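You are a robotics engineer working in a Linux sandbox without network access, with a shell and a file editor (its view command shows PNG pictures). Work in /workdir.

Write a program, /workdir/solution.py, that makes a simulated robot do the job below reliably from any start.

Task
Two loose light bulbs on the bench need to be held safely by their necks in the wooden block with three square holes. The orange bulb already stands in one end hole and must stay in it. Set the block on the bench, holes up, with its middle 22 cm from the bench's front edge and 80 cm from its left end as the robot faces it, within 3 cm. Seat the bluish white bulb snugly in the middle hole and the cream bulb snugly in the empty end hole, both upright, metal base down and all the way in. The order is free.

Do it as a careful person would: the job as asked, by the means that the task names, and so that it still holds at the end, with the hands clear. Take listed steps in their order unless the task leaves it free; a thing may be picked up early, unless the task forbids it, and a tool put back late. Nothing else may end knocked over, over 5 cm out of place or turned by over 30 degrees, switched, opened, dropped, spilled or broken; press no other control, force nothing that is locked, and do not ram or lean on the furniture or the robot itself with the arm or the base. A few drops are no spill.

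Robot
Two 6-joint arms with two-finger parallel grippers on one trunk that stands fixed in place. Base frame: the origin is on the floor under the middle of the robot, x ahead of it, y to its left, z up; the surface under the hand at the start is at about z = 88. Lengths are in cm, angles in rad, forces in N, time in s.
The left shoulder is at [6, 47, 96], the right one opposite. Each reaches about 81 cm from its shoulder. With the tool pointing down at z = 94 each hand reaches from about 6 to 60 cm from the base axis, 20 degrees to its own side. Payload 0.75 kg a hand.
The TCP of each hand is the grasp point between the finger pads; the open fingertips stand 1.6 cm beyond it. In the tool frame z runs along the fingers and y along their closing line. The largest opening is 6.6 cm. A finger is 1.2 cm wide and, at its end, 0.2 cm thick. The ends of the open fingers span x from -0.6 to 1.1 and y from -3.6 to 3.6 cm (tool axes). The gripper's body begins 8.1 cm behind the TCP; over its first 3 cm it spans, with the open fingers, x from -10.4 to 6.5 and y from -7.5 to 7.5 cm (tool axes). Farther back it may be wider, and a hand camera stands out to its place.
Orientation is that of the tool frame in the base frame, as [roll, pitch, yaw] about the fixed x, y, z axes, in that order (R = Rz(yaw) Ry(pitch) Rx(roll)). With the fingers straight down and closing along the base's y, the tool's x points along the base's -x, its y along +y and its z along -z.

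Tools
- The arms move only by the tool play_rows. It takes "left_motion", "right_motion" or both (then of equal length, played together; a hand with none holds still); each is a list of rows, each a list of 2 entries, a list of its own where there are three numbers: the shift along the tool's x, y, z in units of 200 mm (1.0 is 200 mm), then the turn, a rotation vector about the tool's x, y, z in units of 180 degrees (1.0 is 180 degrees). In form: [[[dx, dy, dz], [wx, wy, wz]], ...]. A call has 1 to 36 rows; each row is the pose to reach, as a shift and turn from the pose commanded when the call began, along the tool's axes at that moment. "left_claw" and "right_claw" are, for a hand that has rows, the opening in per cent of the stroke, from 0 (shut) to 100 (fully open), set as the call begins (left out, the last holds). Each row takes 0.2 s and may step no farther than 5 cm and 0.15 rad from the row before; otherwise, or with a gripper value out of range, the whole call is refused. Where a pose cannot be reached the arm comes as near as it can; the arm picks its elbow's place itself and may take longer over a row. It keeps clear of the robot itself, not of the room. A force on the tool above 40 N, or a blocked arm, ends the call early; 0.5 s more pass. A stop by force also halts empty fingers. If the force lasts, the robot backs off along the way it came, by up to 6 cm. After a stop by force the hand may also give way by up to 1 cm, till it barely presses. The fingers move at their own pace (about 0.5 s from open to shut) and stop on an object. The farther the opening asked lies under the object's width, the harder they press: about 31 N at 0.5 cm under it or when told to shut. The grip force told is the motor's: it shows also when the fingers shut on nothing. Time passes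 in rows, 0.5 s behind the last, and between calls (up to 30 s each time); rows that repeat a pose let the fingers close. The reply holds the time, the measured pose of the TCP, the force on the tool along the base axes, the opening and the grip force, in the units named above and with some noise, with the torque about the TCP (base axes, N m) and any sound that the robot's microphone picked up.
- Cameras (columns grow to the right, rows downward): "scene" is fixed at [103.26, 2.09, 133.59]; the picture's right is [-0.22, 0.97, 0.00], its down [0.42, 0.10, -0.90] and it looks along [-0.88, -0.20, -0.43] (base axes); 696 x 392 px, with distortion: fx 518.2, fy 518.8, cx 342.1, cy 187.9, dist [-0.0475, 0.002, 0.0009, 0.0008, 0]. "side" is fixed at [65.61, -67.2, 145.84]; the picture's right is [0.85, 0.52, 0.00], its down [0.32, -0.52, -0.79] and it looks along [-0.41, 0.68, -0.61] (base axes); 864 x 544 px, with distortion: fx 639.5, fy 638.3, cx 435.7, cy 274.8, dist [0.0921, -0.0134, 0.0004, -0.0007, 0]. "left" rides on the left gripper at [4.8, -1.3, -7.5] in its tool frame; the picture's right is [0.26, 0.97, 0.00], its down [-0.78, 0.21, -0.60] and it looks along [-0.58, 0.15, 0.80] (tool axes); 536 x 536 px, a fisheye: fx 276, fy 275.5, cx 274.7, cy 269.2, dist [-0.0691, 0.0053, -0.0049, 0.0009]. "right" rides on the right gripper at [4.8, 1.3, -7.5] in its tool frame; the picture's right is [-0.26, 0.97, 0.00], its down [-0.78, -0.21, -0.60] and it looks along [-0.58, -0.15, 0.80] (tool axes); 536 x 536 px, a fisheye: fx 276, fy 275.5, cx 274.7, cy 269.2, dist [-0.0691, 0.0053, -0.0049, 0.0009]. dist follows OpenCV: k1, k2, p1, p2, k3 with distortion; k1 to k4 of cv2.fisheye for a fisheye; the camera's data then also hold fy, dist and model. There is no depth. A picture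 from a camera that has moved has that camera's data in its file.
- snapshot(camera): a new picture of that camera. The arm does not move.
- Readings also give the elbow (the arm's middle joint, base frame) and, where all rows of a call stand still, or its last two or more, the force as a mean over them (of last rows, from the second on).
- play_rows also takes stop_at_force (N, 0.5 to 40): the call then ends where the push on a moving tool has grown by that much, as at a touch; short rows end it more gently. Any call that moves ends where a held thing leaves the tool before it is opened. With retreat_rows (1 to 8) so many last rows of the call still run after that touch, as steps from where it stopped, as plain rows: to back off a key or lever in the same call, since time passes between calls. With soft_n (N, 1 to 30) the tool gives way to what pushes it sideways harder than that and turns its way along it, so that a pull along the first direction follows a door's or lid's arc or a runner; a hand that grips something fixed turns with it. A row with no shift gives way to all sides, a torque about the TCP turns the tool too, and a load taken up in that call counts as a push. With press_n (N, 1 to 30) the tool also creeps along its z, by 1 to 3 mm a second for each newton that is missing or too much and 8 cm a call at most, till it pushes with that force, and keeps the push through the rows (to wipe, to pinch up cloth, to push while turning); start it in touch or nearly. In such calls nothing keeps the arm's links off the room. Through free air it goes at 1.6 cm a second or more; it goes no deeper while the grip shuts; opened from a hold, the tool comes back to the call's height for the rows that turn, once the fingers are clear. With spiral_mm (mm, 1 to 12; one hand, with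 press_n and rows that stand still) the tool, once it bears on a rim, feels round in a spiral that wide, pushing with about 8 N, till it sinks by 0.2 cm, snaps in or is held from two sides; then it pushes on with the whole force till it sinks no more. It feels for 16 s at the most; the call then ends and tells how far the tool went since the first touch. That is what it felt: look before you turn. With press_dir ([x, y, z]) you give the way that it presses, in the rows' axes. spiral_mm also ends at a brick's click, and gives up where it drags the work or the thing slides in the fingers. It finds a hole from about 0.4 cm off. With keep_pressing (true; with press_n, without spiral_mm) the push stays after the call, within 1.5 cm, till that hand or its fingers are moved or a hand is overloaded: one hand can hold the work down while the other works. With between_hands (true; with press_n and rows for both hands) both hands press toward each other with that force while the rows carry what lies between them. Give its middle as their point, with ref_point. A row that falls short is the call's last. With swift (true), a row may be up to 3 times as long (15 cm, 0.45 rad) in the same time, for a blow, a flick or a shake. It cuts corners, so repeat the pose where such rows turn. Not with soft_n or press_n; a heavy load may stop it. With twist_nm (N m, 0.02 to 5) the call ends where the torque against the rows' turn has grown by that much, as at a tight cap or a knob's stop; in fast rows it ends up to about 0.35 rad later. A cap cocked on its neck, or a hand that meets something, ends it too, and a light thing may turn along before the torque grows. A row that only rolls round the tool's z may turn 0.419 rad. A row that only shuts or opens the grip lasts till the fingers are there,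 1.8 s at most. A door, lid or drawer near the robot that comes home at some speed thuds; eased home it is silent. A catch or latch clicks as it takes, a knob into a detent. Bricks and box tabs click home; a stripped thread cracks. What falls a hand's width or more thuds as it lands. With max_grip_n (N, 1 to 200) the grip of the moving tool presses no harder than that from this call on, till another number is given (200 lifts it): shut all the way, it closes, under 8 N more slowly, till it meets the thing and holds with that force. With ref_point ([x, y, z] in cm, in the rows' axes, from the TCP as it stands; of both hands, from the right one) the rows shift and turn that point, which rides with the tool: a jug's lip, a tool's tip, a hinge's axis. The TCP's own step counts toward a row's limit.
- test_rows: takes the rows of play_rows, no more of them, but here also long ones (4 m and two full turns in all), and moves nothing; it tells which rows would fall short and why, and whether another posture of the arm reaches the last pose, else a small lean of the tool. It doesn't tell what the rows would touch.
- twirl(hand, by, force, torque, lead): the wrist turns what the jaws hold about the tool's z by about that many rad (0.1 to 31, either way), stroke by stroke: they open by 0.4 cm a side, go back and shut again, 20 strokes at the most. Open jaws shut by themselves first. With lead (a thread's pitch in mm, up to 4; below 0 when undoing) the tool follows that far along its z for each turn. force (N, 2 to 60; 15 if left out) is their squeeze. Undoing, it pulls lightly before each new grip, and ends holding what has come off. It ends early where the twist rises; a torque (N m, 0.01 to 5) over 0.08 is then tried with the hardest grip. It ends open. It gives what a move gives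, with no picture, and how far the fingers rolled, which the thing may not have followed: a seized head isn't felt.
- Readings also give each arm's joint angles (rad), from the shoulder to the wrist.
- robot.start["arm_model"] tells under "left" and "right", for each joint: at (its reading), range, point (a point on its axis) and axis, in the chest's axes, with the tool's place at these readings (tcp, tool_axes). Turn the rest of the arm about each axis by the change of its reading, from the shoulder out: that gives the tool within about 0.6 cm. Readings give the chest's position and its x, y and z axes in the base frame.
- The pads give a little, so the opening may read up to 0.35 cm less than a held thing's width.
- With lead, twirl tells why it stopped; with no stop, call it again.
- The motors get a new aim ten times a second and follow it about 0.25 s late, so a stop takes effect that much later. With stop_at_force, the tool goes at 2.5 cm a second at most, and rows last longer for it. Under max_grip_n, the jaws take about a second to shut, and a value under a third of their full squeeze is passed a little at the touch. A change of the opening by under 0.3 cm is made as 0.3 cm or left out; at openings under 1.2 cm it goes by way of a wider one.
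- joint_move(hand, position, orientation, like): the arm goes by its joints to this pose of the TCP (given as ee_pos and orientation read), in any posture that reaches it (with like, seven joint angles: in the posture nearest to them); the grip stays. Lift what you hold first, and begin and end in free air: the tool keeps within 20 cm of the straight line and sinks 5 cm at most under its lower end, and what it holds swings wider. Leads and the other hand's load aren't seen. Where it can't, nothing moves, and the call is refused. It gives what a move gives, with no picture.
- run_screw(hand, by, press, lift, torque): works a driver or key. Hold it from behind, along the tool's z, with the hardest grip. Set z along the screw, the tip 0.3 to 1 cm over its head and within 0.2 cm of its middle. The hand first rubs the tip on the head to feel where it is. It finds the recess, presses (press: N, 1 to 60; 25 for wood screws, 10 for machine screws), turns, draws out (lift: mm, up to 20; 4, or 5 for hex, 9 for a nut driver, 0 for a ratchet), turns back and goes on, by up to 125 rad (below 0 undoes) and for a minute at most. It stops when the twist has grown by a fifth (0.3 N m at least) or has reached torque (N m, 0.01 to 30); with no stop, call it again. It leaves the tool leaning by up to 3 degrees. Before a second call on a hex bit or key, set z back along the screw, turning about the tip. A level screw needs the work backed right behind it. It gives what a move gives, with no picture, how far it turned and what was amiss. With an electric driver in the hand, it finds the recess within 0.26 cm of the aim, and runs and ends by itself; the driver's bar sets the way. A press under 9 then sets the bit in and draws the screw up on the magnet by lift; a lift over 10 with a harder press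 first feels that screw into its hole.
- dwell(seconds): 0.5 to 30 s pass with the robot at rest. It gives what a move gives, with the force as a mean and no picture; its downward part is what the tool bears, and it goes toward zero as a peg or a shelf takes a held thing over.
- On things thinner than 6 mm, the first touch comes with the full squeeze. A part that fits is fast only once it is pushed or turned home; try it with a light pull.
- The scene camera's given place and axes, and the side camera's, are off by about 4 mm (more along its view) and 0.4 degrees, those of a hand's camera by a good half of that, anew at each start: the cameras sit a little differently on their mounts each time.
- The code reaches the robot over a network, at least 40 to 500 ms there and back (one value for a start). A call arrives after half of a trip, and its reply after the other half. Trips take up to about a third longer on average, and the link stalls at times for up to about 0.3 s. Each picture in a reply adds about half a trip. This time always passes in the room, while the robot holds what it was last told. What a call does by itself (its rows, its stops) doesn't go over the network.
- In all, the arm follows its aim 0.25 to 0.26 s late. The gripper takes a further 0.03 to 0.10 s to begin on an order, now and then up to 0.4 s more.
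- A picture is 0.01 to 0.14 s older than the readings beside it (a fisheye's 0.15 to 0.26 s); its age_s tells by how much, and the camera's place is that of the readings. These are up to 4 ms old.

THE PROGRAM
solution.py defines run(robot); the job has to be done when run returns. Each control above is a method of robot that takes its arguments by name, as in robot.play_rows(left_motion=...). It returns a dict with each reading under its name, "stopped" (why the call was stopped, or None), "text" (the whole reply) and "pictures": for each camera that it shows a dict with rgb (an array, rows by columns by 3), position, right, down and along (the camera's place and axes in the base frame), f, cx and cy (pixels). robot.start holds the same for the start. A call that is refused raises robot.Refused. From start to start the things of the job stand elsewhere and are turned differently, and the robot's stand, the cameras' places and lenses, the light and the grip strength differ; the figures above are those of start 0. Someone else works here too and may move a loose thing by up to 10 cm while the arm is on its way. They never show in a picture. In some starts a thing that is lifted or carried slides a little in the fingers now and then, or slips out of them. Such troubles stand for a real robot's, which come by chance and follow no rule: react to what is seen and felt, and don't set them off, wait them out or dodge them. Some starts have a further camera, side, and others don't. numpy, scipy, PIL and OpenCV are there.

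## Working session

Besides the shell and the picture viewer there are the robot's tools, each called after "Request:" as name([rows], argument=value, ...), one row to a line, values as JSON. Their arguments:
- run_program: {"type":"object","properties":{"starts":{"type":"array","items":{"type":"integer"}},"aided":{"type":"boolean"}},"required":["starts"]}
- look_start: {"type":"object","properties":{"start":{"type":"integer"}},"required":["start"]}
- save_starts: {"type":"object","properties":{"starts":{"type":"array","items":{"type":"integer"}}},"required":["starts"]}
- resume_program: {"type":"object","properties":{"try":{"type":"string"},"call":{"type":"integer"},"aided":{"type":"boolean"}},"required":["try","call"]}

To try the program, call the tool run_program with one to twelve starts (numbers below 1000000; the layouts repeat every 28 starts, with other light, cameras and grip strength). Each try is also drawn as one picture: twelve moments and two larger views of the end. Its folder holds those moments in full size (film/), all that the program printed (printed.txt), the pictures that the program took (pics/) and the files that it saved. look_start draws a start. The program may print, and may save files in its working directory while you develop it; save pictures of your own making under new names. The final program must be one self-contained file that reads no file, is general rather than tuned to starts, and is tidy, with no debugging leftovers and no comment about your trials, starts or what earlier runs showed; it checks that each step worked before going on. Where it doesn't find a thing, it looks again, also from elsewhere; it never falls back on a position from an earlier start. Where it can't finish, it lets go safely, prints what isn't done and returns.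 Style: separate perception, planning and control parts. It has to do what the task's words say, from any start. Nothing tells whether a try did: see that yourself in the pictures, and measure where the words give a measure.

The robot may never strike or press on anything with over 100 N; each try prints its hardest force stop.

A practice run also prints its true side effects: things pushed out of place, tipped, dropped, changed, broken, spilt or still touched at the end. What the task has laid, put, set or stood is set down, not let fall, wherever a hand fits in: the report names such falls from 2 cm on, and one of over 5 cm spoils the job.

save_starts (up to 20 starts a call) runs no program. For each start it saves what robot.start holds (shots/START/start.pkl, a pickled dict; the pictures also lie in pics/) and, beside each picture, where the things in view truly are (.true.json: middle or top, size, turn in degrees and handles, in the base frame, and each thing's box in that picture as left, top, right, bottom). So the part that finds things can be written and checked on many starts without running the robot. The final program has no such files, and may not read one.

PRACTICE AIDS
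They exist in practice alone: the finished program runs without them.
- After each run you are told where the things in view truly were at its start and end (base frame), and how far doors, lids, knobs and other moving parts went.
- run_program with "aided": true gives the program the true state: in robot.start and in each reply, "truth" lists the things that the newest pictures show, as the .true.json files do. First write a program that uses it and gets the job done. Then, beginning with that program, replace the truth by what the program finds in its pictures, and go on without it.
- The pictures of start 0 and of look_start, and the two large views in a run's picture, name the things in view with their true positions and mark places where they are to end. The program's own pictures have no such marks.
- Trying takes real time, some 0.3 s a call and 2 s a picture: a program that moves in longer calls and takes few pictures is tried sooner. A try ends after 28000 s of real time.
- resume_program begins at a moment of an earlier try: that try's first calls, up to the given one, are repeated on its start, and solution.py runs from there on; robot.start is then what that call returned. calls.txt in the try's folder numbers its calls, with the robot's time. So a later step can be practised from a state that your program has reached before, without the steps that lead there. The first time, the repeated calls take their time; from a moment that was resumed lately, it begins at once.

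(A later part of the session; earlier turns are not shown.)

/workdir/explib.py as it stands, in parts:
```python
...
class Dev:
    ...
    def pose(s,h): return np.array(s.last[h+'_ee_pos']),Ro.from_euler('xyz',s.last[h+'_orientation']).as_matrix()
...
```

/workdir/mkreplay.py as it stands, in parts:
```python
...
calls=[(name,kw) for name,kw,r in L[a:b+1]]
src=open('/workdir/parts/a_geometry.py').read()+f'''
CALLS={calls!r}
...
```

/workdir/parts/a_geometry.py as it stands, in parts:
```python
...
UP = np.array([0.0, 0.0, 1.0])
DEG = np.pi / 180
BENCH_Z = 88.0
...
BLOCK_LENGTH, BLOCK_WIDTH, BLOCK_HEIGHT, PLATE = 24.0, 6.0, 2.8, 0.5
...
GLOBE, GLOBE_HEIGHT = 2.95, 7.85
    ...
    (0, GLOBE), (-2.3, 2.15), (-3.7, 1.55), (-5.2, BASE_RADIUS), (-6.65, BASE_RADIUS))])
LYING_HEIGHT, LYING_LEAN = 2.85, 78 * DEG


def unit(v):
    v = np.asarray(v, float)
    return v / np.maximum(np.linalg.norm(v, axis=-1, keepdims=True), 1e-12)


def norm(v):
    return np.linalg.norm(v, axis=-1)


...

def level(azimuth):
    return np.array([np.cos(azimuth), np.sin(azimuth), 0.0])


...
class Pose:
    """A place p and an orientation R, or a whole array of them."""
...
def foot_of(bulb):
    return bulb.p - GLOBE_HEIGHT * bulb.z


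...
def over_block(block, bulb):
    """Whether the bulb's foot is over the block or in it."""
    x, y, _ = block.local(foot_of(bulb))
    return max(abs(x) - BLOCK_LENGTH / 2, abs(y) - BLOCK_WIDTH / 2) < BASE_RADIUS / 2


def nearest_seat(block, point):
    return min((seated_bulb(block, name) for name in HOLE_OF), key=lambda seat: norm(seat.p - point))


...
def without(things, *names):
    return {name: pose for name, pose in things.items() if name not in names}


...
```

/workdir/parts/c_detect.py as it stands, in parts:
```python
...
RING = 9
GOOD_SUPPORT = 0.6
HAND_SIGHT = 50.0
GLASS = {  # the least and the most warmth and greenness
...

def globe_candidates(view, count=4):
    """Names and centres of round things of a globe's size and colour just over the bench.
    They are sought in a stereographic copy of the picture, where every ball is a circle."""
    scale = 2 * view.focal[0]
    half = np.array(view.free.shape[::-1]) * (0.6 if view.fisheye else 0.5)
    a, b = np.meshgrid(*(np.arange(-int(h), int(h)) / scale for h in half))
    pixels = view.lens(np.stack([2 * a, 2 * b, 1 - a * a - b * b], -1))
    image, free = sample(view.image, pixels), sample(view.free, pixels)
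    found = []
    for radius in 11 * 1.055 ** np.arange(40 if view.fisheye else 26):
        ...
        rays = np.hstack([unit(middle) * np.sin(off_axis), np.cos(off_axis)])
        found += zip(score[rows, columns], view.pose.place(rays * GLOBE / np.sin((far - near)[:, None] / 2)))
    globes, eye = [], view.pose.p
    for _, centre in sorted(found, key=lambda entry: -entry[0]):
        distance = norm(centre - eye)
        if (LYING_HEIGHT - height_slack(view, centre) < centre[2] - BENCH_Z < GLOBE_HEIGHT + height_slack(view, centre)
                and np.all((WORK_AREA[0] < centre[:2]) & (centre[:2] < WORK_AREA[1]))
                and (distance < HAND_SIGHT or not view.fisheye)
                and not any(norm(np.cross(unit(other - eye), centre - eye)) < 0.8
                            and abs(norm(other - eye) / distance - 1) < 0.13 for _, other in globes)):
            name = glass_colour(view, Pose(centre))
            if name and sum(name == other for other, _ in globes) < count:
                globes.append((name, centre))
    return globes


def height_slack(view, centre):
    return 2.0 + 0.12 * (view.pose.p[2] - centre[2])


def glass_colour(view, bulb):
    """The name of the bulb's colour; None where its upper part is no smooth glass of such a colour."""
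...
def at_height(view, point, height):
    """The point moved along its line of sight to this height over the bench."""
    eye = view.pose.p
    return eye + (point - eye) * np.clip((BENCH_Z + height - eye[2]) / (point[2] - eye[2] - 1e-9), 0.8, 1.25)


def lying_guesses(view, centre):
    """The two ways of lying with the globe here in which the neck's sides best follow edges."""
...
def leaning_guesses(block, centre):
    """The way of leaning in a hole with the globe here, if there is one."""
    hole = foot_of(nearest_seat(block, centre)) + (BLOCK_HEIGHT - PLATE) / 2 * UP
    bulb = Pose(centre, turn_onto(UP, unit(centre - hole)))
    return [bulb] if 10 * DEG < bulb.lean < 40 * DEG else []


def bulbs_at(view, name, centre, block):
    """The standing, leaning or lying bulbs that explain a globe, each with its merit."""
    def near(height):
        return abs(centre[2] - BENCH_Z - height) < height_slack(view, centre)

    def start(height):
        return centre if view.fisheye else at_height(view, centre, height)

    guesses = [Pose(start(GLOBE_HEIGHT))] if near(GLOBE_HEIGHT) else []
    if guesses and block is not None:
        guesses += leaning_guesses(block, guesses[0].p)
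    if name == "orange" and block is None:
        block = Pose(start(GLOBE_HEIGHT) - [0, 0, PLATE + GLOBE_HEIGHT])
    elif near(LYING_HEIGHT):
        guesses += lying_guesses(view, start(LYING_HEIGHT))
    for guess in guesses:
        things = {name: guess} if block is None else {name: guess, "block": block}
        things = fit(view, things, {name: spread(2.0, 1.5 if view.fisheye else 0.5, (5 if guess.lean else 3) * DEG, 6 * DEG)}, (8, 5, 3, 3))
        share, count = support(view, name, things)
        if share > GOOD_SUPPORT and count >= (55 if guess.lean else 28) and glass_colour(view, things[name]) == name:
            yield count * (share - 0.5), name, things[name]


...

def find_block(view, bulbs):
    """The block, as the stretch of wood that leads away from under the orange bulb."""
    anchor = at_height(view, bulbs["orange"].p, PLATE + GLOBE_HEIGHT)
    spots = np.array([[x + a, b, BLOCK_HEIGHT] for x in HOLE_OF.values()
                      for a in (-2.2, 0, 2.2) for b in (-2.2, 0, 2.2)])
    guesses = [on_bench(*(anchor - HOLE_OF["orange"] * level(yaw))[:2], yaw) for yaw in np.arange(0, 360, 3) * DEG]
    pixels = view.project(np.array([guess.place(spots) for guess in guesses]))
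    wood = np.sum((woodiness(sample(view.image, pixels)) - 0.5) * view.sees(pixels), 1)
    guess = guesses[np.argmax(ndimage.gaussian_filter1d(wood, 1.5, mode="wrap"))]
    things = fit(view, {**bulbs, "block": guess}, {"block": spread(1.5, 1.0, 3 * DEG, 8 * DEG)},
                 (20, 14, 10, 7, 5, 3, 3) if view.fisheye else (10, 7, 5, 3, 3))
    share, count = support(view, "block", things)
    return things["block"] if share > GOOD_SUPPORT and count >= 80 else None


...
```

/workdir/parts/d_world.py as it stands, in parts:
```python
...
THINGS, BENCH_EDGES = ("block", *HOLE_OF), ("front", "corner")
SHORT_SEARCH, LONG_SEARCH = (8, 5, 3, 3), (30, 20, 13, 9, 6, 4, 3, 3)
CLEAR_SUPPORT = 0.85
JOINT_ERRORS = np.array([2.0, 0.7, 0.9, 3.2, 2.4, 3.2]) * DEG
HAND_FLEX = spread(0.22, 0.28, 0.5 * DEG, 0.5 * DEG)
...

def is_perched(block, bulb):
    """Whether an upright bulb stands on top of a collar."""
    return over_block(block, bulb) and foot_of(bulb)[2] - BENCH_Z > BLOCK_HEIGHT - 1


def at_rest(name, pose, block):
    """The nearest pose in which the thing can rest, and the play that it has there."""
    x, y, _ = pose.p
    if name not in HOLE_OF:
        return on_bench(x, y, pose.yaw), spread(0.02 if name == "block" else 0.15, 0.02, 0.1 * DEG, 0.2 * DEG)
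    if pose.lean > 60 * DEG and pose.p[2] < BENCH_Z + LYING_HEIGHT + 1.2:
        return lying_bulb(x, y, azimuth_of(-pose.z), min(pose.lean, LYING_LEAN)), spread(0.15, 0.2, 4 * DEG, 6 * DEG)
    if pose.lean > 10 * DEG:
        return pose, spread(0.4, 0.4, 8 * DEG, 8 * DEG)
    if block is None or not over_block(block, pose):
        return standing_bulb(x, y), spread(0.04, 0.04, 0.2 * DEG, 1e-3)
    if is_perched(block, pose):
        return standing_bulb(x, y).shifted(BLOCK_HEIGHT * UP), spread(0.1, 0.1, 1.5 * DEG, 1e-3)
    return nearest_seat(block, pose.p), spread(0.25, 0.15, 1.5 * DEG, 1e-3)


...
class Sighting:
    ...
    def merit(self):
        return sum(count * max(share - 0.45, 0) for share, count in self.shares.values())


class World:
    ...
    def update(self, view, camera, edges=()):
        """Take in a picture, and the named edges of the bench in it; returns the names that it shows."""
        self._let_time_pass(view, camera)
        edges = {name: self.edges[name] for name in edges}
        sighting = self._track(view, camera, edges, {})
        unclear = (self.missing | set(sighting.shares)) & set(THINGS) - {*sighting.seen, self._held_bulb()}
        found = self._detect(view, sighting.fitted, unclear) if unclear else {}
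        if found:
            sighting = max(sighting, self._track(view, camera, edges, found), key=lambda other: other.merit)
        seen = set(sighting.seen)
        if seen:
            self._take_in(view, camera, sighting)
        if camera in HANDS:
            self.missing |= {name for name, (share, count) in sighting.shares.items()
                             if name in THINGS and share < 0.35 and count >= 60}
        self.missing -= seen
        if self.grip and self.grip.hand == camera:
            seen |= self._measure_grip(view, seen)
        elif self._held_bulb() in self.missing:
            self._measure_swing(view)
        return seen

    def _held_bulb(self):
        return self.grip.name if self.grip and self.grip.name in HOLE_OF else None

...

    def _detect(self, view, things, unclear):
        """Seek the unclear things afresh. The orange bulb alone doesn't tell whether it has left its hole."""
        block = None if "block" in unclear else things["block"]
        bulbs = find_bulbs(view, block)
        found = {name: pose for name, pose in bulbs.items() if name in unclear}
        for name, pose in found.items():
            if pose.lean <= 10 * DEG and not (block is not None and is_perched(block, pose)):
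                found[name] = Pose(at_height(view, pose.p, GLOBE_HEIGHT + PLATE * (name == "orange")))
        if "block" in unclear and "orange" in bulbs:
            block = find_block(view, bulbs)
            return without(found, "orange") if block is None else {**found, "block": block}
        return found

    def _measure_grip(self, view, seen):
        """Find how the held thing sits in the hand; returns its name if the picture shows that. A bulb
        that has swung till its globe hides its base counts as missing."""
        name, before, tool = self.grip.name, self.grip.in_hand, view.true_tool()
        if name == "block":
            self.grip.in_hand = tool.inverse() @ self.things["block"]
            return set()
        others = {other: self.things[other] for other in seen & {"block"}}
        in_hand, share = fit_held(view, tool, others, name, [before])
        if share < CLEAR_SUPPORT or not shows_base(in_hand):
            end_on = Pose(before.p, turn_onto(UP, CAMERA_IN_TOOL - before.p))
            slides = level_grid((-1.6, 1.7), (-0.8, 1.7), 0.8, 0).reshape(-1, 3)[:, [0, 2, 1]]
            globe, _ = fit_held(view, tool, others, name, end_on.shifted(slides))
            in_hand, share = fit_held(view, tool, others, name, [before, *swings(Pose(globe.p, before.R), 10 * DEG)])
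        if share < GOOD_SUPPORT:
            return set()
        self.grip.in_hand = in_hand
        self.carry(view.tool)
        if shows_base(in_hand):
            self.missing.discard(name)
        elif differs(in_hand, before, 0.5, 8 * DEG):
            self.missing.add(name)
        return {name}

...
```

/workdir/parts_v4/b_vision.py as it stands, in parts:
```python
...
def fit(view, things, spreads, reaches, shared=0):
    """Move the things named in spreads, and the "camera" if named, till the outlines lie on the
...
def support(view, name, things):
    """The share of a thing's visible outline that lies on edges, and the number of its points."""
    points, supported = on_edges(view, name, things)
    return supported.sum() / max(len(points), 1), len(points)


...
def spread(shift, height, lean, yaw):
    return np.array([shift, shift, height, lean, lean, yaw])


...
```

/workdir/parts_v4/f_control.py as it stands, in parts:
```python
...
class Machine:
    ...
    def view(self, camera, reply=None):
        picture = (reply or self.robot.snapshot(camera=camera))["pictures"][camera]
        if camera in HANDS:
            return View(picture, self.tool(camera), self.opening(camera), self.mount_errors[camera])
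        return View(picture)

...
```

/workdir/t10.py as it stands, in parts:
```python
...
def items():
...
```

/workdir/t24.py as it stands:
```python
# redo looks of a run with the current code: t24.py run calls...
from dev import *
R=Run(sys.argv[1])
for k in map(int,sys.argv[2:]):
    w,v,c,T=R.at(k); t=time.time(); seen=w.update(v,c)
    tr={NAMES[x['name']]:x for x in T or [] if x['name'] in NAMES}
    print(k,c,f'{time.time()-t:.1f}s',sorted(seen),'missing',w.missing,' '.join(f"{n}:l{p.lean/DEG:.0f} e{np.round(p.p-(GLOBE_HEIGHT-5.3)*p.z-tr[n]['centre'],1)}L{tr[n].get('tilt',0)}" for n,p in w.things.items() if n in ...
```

```bash
cd /workdir && cp -r parts parts_v5 && python3 - <<'EOF'
import re
p='parts/c_detect.py'; s=open(p).read()
a=s.index('def bulbs_at('); b=s.index('def find_block(')
s=s[:a]+'''def is_askew(view, name, bulb, block):
    """Whether a loose bulb over the block is well off the line of sight to the nearest seat."""
    return (name != "orange" and block is not None and over_block(block, bulb)
            and off_ray(view.pose.p, bulb.p, nearest_seat(block, bulb.p).p) > 0.9)


def bulbs_at(view, name, centre, known):
    """The standing, leaning or lying bulbs that explain a globe among known things, each with its merit."""
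    def near(height):
        return abs(centre[2] - BENCH_Z - height) < height_slack(view, centre)

    def start(height):
        return centre if view.fisheye else at_height(view, centre, height)

    block = known.get("block")
    guesses = [Pose(start(GLOBE_HEIGHT))] if near(GLOBE_HEIGHT) else []
    if guesses and block is not None:
        guesses += leaning_guesses(block, guesses[0].p)
    if name == "orange" and block is None:
        known = {**known, "block": Pose(start(GLOBE_HEIGHT) - (PLATE + GLOBE_HEIGHT) * UP)}
    elif near(LYING_HEIGHT):
        guesses += lying_guesses(view, start(LYING_HEIGHT))
    for guess in guesses:
        play = spread(2.0, 1.5 if view.fisheye else 0.5, (5 if guess.lean else 3) * DEG, 6 * DEG)
        things = fit(view, {**known, name: guess}, {name: play}, SHORT_SEARCH)
        bulb, (share, count) = things[name], support(view, name, things)
        askew = is_askew(view, name, bulb, block)
        if (share < GOOD_SUPPORT or count < (55 if guess.lean else 28)
                or name != name_among(glass_colour(view, bulb), known)
                or UPRIGHT < bulb.lean < PRONE and not (askew and share > FIRM_SUPPORT)):
            continue
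        if bulb.lean <= UPRIGHT and not (askew and is_perched(block, bulb)):
            bulb = Pose(at_height(view, bulb.p, GLOBE_HEIGHT + PLATE * (name == "orange")))
        yield count * (share - 0.5), name, bulb


def name_among(colour, known):
    """A white bulb can be tinged by its neighbours; it isn't the one that is known to be elsewhere."""
    return {"cream": "bluish", "bluish": "cream"}.get(colour, colour) if colour in known else colour


def find_bulbs(view, known):
    """The bulbs in the picture, by name, but for those among the known things."""
    found = [entry for name, centre in globe_candidates(view, known) for entry in bulbs_at(view, name, centre, known)]
    return {name: bulb for _, name, bulb in sorted(found, key=lambda entry: entry[0])}


'''+s[b:]
s=s.replace('def globe_candidates(view, count=4):\n    """Names and centres of round things of a globe\'s size and colour just over the bench.',
 'def globe_candidates(view, known, count=4):\n    """Names and centres of unknown round things of a globe\'s size and colour just over the bench.')
s=s.replace('''                and not any(norm(np.cross(unit(other - eye), centre - eye)) < 0.8
                            and abs(norm(other - eye) / distance - 1) < 0.13 for _, other in globes)):
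            name = glass_colour(view, Pose(centre))
            if name and sum(''','''                and not any(off_ray(eye, centre, bulb.p) < GLOBE for bulb in without(known, "block").values())
                and not any(off_ray(eye, other, centre) < 0.8 and abs(norm(other - eye) / distance - 1) < 0.13
                            for _, other in globes)):
            name = name_among(glass_colour(view, Pose(centre)), known)
            if name and name not in known and sum(''')
s=s.replace('GOOD_SUPPORT = 0.6\n','GOOD_SUPPORT, FIRM_SUPPORT, CLEAR_SUPPORT = 0.6, 0.78, 0.85\nSHORT_SEARCH, LONG_SEARCH = (8, 5, 3, 3), (30, 20, 13, 9, 6, 4, 3, 3)\n')
s=s.replace('return [bulb] if 10 * DEG < bulb.lean < 40 * DEG else []','return [bulb] if UPRIGHT < bulb.lean < 40 * DEG else []')
open(p,'w').write(s)

p='parts/a_geometry.py'; s=open(p).read()
s=s.replace('LYING_HEIGHT, LYING_LEAN = 2.85, 78 * DEG\n','LYING_HEIGHT, LYING_LEAN = 2.85, 78 * DEG\nUPRIGHT, PRONE = 10 * DEG, 60 * DEG  # a bulb that leans by less stands; one that leans by more lies\n')
s=s.replace('def level(azimuth):','''def off_ray(eye, through, point):
    """How far a point is from the line of sight through another."""
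    return norm(np.cross(unit(through - eye), point - eye))


def level(azimuth):''')
s=s.replace('def nearest_seat(','''def is_perched(block, bulb):
    """Whether an upright bulb stands on top of a collar."""
    return over_block(block, bulb) and foot_of(bulb)[2] - BENCH_Z > BLOCK_HEIGHT - 1


def nearest_seat(''')
open(p,'w').write(s)

p='parts/d_world.py'; s=open(p).read()
a=s.index('def is_perched('); b=s.index('def at_rest(')
s=s[:a]+s[b:]
s=s.replace('SHORT_SEARCH, LONG_SEARCH = (8, 5, 3, 3), (30, 20, 13, 9, 6, 4, 3, 3)\nCLEAR_SUPPORT = 0.85\n','')
s=s.replace('pose.lean > 60 * DEG and','pose.lean > PRONE and').replace('if pose.lean > 10 * DEG:','if pose.lean > UPRIGHT:')
a=s.index('    def _detect('); b=s.index('    def _measure_grip(')
s=s[:a]+'''    def _unclear(self, sighting):
        """The things that are missing or fit badly; a leaning bulb has to fit better than others."""
        firm = {name for name in sighting.seen
                if sighting.shares[name][0] > FIRM_SUPPORT or not UPRIGHT < sighting.fitted[name].lean < PRONE}
        return (self.missing | set(sighting.shares)) & set(THINGS) - firm - {self._held_bulb()}

    def _detect(self, view, sighting, unclear):
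        """Seek the unclear things afresh. The orange bulb alone doesn't tell whether it has left its hole."""
        known = {name: sighting.fitted[name] for name in {"block", *sighting.seen} & set(THINGS) - unclear}
        found = {name: pose for name, pose in find_bulbs(view, known).items() if name in unclear}
        bulbs = {**known, **found}
        if "block" in unclear and "orange" in bulbs:
            block = find_block(view, bulbs)
            return without(found, "orange") if block is None else {**found, "block": block}
        return found

'''+s[b:]
s=s.replace('''        unclear = (self.missing | set(sighting.shares)) & set(THINGS) - {*sighting.seen, self._held_bulb()}
        found = self._detect(view, sighting.fitted, unclear) if unclear else {}''','''        unclear = self._unclear(sighting)
        found = self._detect(view, sighting, unclear) if unclear else {}''')
open(p,'w').write(s)
EOF
export OMP_NUM_THREADS=1
python3 t24.py 022_start57 7 23 24 121 122 123; python3 t24.py 021_start57 117 118 129 133 138 141 144;  python3 t24.py 022_start65 10 186 ; python3 t24.py 022_start67 130 131 137 140 143 152 157 199 327 339
```

```text
7 left 2.8s ['bluish', 'orange'] missing set() orange:l81 e[-0.1 -2.4  0.5]L0 bluish:l0 e[ 0.  -0.2  0. ]L0
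23 right 3.5s ['block', 'orange'] missing set() orange:l0 e[-0.  -0.2  0. ]L0
24 scene 2.9s ['block', 'bluish', 'cream', 'orange'] missing set() orange:l0 e[-0.1 -0.2  0. ]L0 cream:l0 e[-0.2 -0.3  0. ]L0 bluish:l0 e[-0.  -0.1  0. ]L0
121 right 3.0s ['block', 'cream'] missing set() cream:l26 e[ 0.1 -0.  -0. ]L24
122 scene 3.3s ['block', 'cream', 'orange'] missing set() orange:l0 e[ 0.1 -0.1  0. ]L0 cream:l23 e[ 0.1 -0.   0. ]L24
123 side 3.4s ['block', 'bluish', 'cream', 'orange'] missing set() orange:l0 e[ 0.1 -0.1  0. ]L0 cream:l25 e[ 0.  -0.1  0. ]L24 bluish:l20 e[-0.2  0.1 -0.4]L17
117 right 3.4s ['block', 'bluish', 'cream'] missing set() cream:l24 e[ 0.1 -0.  -0.1]L24 bluish:l0 e[ 0.3 -0.   0. ]L0
118 scene 2.6s ['block', 'bluish', 'cream', 'orange'] missing set() orange:l0 e[ 0.1 -0.2  0. ]L0 cream:l18 e[-0.5 -0.5 -0.4]L24 bluish:l0 e[ 0.3 -0.1  0. ]L0
129 side 3.3s ['block', 'bluish', 'cream', 'orange'] missing set() orange:l0 e[ 0.  -0.2  0. ]L0 cream:l24 e[-0.3  0.1 -0.4]L24 bluish:l0 e[ 0.2 -0.1  0. ]L0
133 right 3.1s ['block', 'bluish', 'cream'] missing set() cream:l26 e[ 0.  -0.  -0.1]L24 bluish:l0 e[ 0.2 -0.1  0. ]L0
138 scene 2.7s ['block', 'bluish', 'orange'] missing {'cream'} orange:l0 e[ 0.  -0.2  0. ]L0 bluish:l0 e[ 0.2 -0.1  0. ]L0
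141 side 3.6s ['block', 'bluish', 'cream', 'orange'] missing set() orange:l0 e[ 0.  -0.2  0. ]L0 cream:l24 e[-0.3  0.1 -0.4]L24 bluish:l0 e[ 0.2 -0.1  0. ]L0
144 right 3.2s ['block', 'bluish', 'cream', 'orange'] missing set() orange:l0 e[ 0.  -0.2  0. ]L0 cream:l25 e[ 0.  -0.  -0.1]L24 bluish:l0 e[ 0.2 -0.1  0. ]L0
10 left 3.9s ['block', 'bluish', 'cream'] missing set() bluish:l0 e[-0.   0.2  0. ]L0 cream:l0 e[-0.1  0.2  0. ]L0
186 right 3.9s ['block', 'bluish'] missing {'cream'} bluish:l0 e[-0.3 -0.1  0. ]L0
130 scene 2.2s ['block', 'cream', 'orange'] missing {'bluish'} orange:l0 e[0.1 0.2 0. ]L0 cream:l0 e[-0.1  0.2  0. ]L0
131 side 3.5s ['cream', 'orange'] missing {'bluish'} orange:l0 e[0.1 0.2 0. ]L0 cream:l75 e[ 8.1  5.9 -3.6]L0
137 side 3.4s ['block', 'bluish', 'cream', 'orange'] missing set() bluish:l73 e[-0.8 -0.9 -1.1]L98 cream:l0 e[-0.1  0.2  0. ]L0
140 left 3.7s ['block', 'orange'] missing {'bluish'} orange:l0 e[0.  0.2 0. ]L0
143 left 3.5s ['block', 'bluish', 'cream', 'orange'] missing set() bluish:l81 e[-3.4  0.2  0.6]L98 orange:l0 e[0.  0.2 0. ]L0 cream:l0 e[-0.1  0.2  0. ]L0
152 left 3.0s ['block', 'cream', 'orange'] missing {'bluish'} orange:l0 e[0.  0.2 0. ]L0 cream:l0 e[-0.1  0.2  0. ]L0
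157 right 3.2s ['block'] missing {'bluish'} 
199 right 3.5s ['block'] missing {'bluish'} 
327 right 4.0s ['block'] missing {'bluish'} 
339 left 2.8s ['block', 'orange'] missing {'bluish'} orange:l11 e[-0.2  0.2 -0.1]L0
```

```bash
cd /workdir && python3 - <<'EOF'
p='parts/c_detect.py'; s=open(p).read()
a=s.index('def is_askew('); b=s.index('def name_among(')
s=s[:a]+'''def bulbs_at(view, name, centre, known):
    """The bulbs that explain a globe among the known things, each with its merit. A loose bulb may lie,
    or be propped up or perched if it fits firmly and isn't in line with a seat; the orange one stands."""
    def near(height):
        return abs(centre[2] - BENCH_Z - height) < height_slack(view, centre)

    def start(height):
        return centre if view.fisheye else at_height(view, centre, height)

    block, loose = known.get("block"), name != "orange"
    guesses = [Pose(start(GLOBE_HEIGHT))] if near(GLOBE_HEIGHT) else []
    if loose and guesses and block is not None:
        guesses += leaning_guesses(block, guesses[0].p)
    if loose and near(LYING_HEIGHT):
        guesses += lying_guesses(view, start(LYING_HEIGHT))
    if not loose and block is None:
        known = {**known, "block": Pose(start(GLOBE_HEIGHT) - (PLATE + GLOBE_HEIGHT) * UP)}
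    for guess in guesses:
        play = spread(2.0, 1.5 if view.fisheye else 0.5, (5 if guess.lean else 3) * DEG, 6 * DEG)
        things = fit(view, {**known, name: guess}, {name: play}, SHORT_SEARCH)
        bulb, (share, count) = things[name], support(view, name, things)
        astray = (loose and share > FIRM_SUPPORT and block is not None
                  and off_ray(view.pose.p, bulb.p, nearest_seat(block, bulb.p).p) > 0.9)
        if (share < GOOD_SUPPORT or count < (55 if guess.lean else 28) or is_propped(bulb) and not astray
                or name != name_among(glass_colour(view, bulb), known)):
            continue
        if bulb.lean <= UPRIGHT and not (astray and is_perched(block, bulb)):
            bulb = Pose(at_height(view, bulb.p, GLOBE_HEIGHT + PLATE * (not loose)))
        yield count * (share - 0.5), name, bulb


'''+s[b:]
open(p,'w').write(s)
p='parts/a_geometry.py'; s=open(p).read()
s=s.replace('UPRIGHT, PRONE = 10 * DEG, 60 * DEG  # a bulb that leans by less stands; one that leans by more lies\n','UPRIGHT = 10 * DEG\n')
s=s.replace('def is_perched(','''def lies_flat(bulb):
    return bulb.lean > 60 * DEG and bulb.p[2] < BENCH_Z + LYING_HEIGHT + 1.2


def is_propped(bulb):
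    """Whether a bulb neither stands nor lies on the bench, as when it leans in a hole."""
    return bulb.lean > UPRIGHT and not lies_flat(bulb)


def is_perched(''')
open(p,'w').write(s)
p='parts/d_world.py'; s=open(p).read()
s=s.replace('    if pose.lean > PRONE and pose.p[2] < BENCH_Z + LYING_HEIGHT + 1.2:\n','    if lies_flat(pose):\n').replace('    if pose.lean > UPRIGHT:\n','    if is_propped(pose):\n')
s=s.replace('''a leaning bulb has to fit better than others."""
        firm = {name for name in sighting.seen
                if sighting.shares[name][0] > FIRM_SUPPORT or not UPRIGHT < sighting.fitted[name].lean < PRONE}''','''a propped bulb has to fit better than others."""
        firm = {name for name in sighting.seen
                if sighting.shares[name][0] > FIRM_SUPPORT or not is_propped(sighting.fitted[name])}''')
open(p,'w').write(s)
EOF
export OMP_NUM_THREADS=1
python3 t24.py 022_start57 7 23 24 121 122 123; python3 t24.py 021_start57 117 118 129 133 138 141 144;  python3 t24.py 022_start65 10 186 ; python3 t24.py 022_start67 130 131 137 140 143 339; cat t22.py t23.py | head -60; ls runs | sed 's/_start.*//' | uniq -c
```

```text
7 left 2.7s ['bluish'] missing set() bluish:l0 e[ 0.1 -0.2  0. ]L0
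23 right 3.3s ['block', 'orange'] missing set() orange:l0 e[-0.  -0.2  0. ]L0
24 scene 2.6s ['block', 'bluish', 'cream', 'orange'] missing set() orange:l0 e[-0.1 -0.2  0. ]L0 cream:l0 e[-0.2 -0.3  0. ]L0 bluish:l0 e[-0.  -0.1  0. ]L0
121 right 3.0s ['block', 'cream'] missing set() cream:l26 e[ 0.1 -0.  -0. ]L24
122 scene 2.9s ['block', 'cream', 'orange'] missing set() orange:l0 e[ 0.1 -0.1  0. ]L0 cream:l23 e[ 0.1 -0.   0. ]L24
123 side 3.3s ['block', 'bluish', 'cream', 'orange'] missing set() orange:l0 e[ 0.1 -0.1  0. ]L0 cream:l25 e[ 0.  -0.1  0. ]L24 bluish:l20 e[-0.2  0.1 -0.4]L17
117 right 3.6s ['block', 'bluish', 'cream'] missing set() cream:l24 e[ 0.1 -0.  -0.1]L24 bluish:l0 e[ 0.3 -0.   0. ]L0
118 scene 2.8s ['block', 'bluish', 'cream', 'orange'] missing set() orange:l0 e[ 0.1 -0.2  0. ]L0 cream:l18 e[-0.5 -0.5 -0.4]L24 bluish:l0 e[ 0.3 -0.1  0. ]L0
129 side 3.8s ['block', 'bluish', 'cream', 'orange'] missing set() orange:l0 e[ 0.  -0.2  0. ]L0 cream:l24 e[-0.3  0.1 -0.4]L24 bluish:l0 e[ 0.2 -0.1  0. ]L0
133 right 3.3s ['block', 'bluish', 'cream'] missing set() cream:l26 e[ 0.  -0.  -0.1]L24 bluish:l0 e[ 0.2 -0.1  0. ]L0
138 scene 2.6s ['block', 'bluish', 'orange'] missing {'cream'} orange:l0 e[ 0.  -0.2  0. ]L0 bluish:l0 e[ 0.2 -0.1  0. ]L0
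141 side 3.3s ['block', 'bluish', 'cream', 'orange'] missing set() orange:l0 e[ 0.  -0.2  0. ]L0 cream:l24 e[-0.3  0.1 -0.4]L24 bluish:l0 e[ 0.2 -0.1  0. ]L0
144 right 3.0s ['block', 'bluish', 'cream', 'orange'] missing set() orange:l0 e[ 0.  -0.2  0. ]L0 cream:l25 e[ 0.  -0.  -0.1]L24 bluish:l0 e[ 0.2 -0.1  0. ]L0
10 left 3.4s ['block', 'bluish', 'cream'] missing set() bluish:l0 e[-0.   0.2  0. ]L0 cream:l0 e[-0.1  0.2  0. ]L0
186 right 3.7s ['block', 'bluish'] missing {'cream'} bluish:l0 e[-0.3 -0.1  0. ]L0
130 scene 2.2s ['block', 'cream', 'orange'] missing {'bluish'} orange:l0 e[0.1 0.2 0. ]L0 cream:l0 e[-0.1  0.2  0. ]L0
131 side 3.5s ['cream', 'orange'] missing {'bluish'} orange:l0 e[0.1 0.2 0. ]L0 cream:l75 e[ 8.1  5.9 -3.6]L0
137 side 3.4s ['block', 'bluish', 'cream', 'orange'] missing set() bluish:l73 e[-0.8 -0.9 -1.1]L98 cream:l0 e[-0.1  0.2  0. ]L0
140 left 3.5s ['block', 'orange'] missing {'bluish'} orange:l0 e[0.  0.2 0. ]L0
143 left 2.8s ['block', 'cream', 'orange'] missing {'bluish'} orange:l0 e[0.  0.2 0. ]L0 cream:l0 e[-0.1  0.2  0. ]L0
339 left 2.7s ['block', 'orange'] missing {'bluish'} orange:l11 e[-0.2  0.2 -0.1]L0
from dev import *
r=Run(sys.argv[1]); ims=[]
for k in map(int,sys.argv[2:]):
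    p=r.log[k][2]['pictures']['left']; ims.append(cv2.imdecode(p['rgb'],1)[:,:,::-1].copy())
tile(ims,3,'tmp/a.png',sys.argv[2:])
# redo all edge sightings of runs
from dev import *
import re
ims=[];labs=[]
for d in sorted(glob.glob('/workdir/runs/'+sys.argv[1])):
    r=Run(d.split('/')[-1]); txt=open(d+'/log.txt').read(); s=int(d.split('start')[1]); C=start_things(s)['corner'].p if 'corner' in start_things(s) else None
    for t in r.log[0][2].get('truth') or []:
        if t['name']=='repair bench top': C=np.array([t['top'][0]-38,t['top'][1]+90,88])
    out=[]; prev=None
    for i,(k,name) in enumerate(re.findall(r'\[ *(\d+) +\d+\]  edge (\w+)',txt)[:4]):
        k=int(k); e=[e for e in r.states if e[0]<=k][-1]; w,_,_,_=r.at(e[0],e[1]); m=[e[4] for e in r.states if e[1]=='left'][0]
        rep=r.log[k-1][2]; p=r.log[k][2]['pictures']['left']; p={**p,'rgb':cv2.imdecode(p['rgb'],1)}
        v=mkview({**rep,'pictures':{'left':p}},'left',m); w.aim(v,'left')
        near=np.array([[30,5,88],[C[0],5,88],[C[0],85,88],C][i],float)
        v.balance_on(near + level_grid((2, 24), (-35, -2), 0.7, 0))
        f=find_bench_edge(v,name,near)
        out.append('NONE' if f is None else f"{(f.p-C)[:1 if name=='front' else 2].round(1)} {support(v,name,{name:f})[0]:.2f}")
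        if i==3: ims.append(draw(v,{name:f} if f else {},0.5)); labs.append(str(s))
    print(d.split('/')[-1],out,flush=True)
tile(ims,6,'tmp/a.png',labs)
      1 003
      1 004
      1 005
      1 006
      1 007
      4 008
      2 009
      1 010
      4 011
      2 012
      8 013
      6 014
      1 015
      7 016
      8 017
     12 018
     12 019
      8 020
      8 021
      6 022
```

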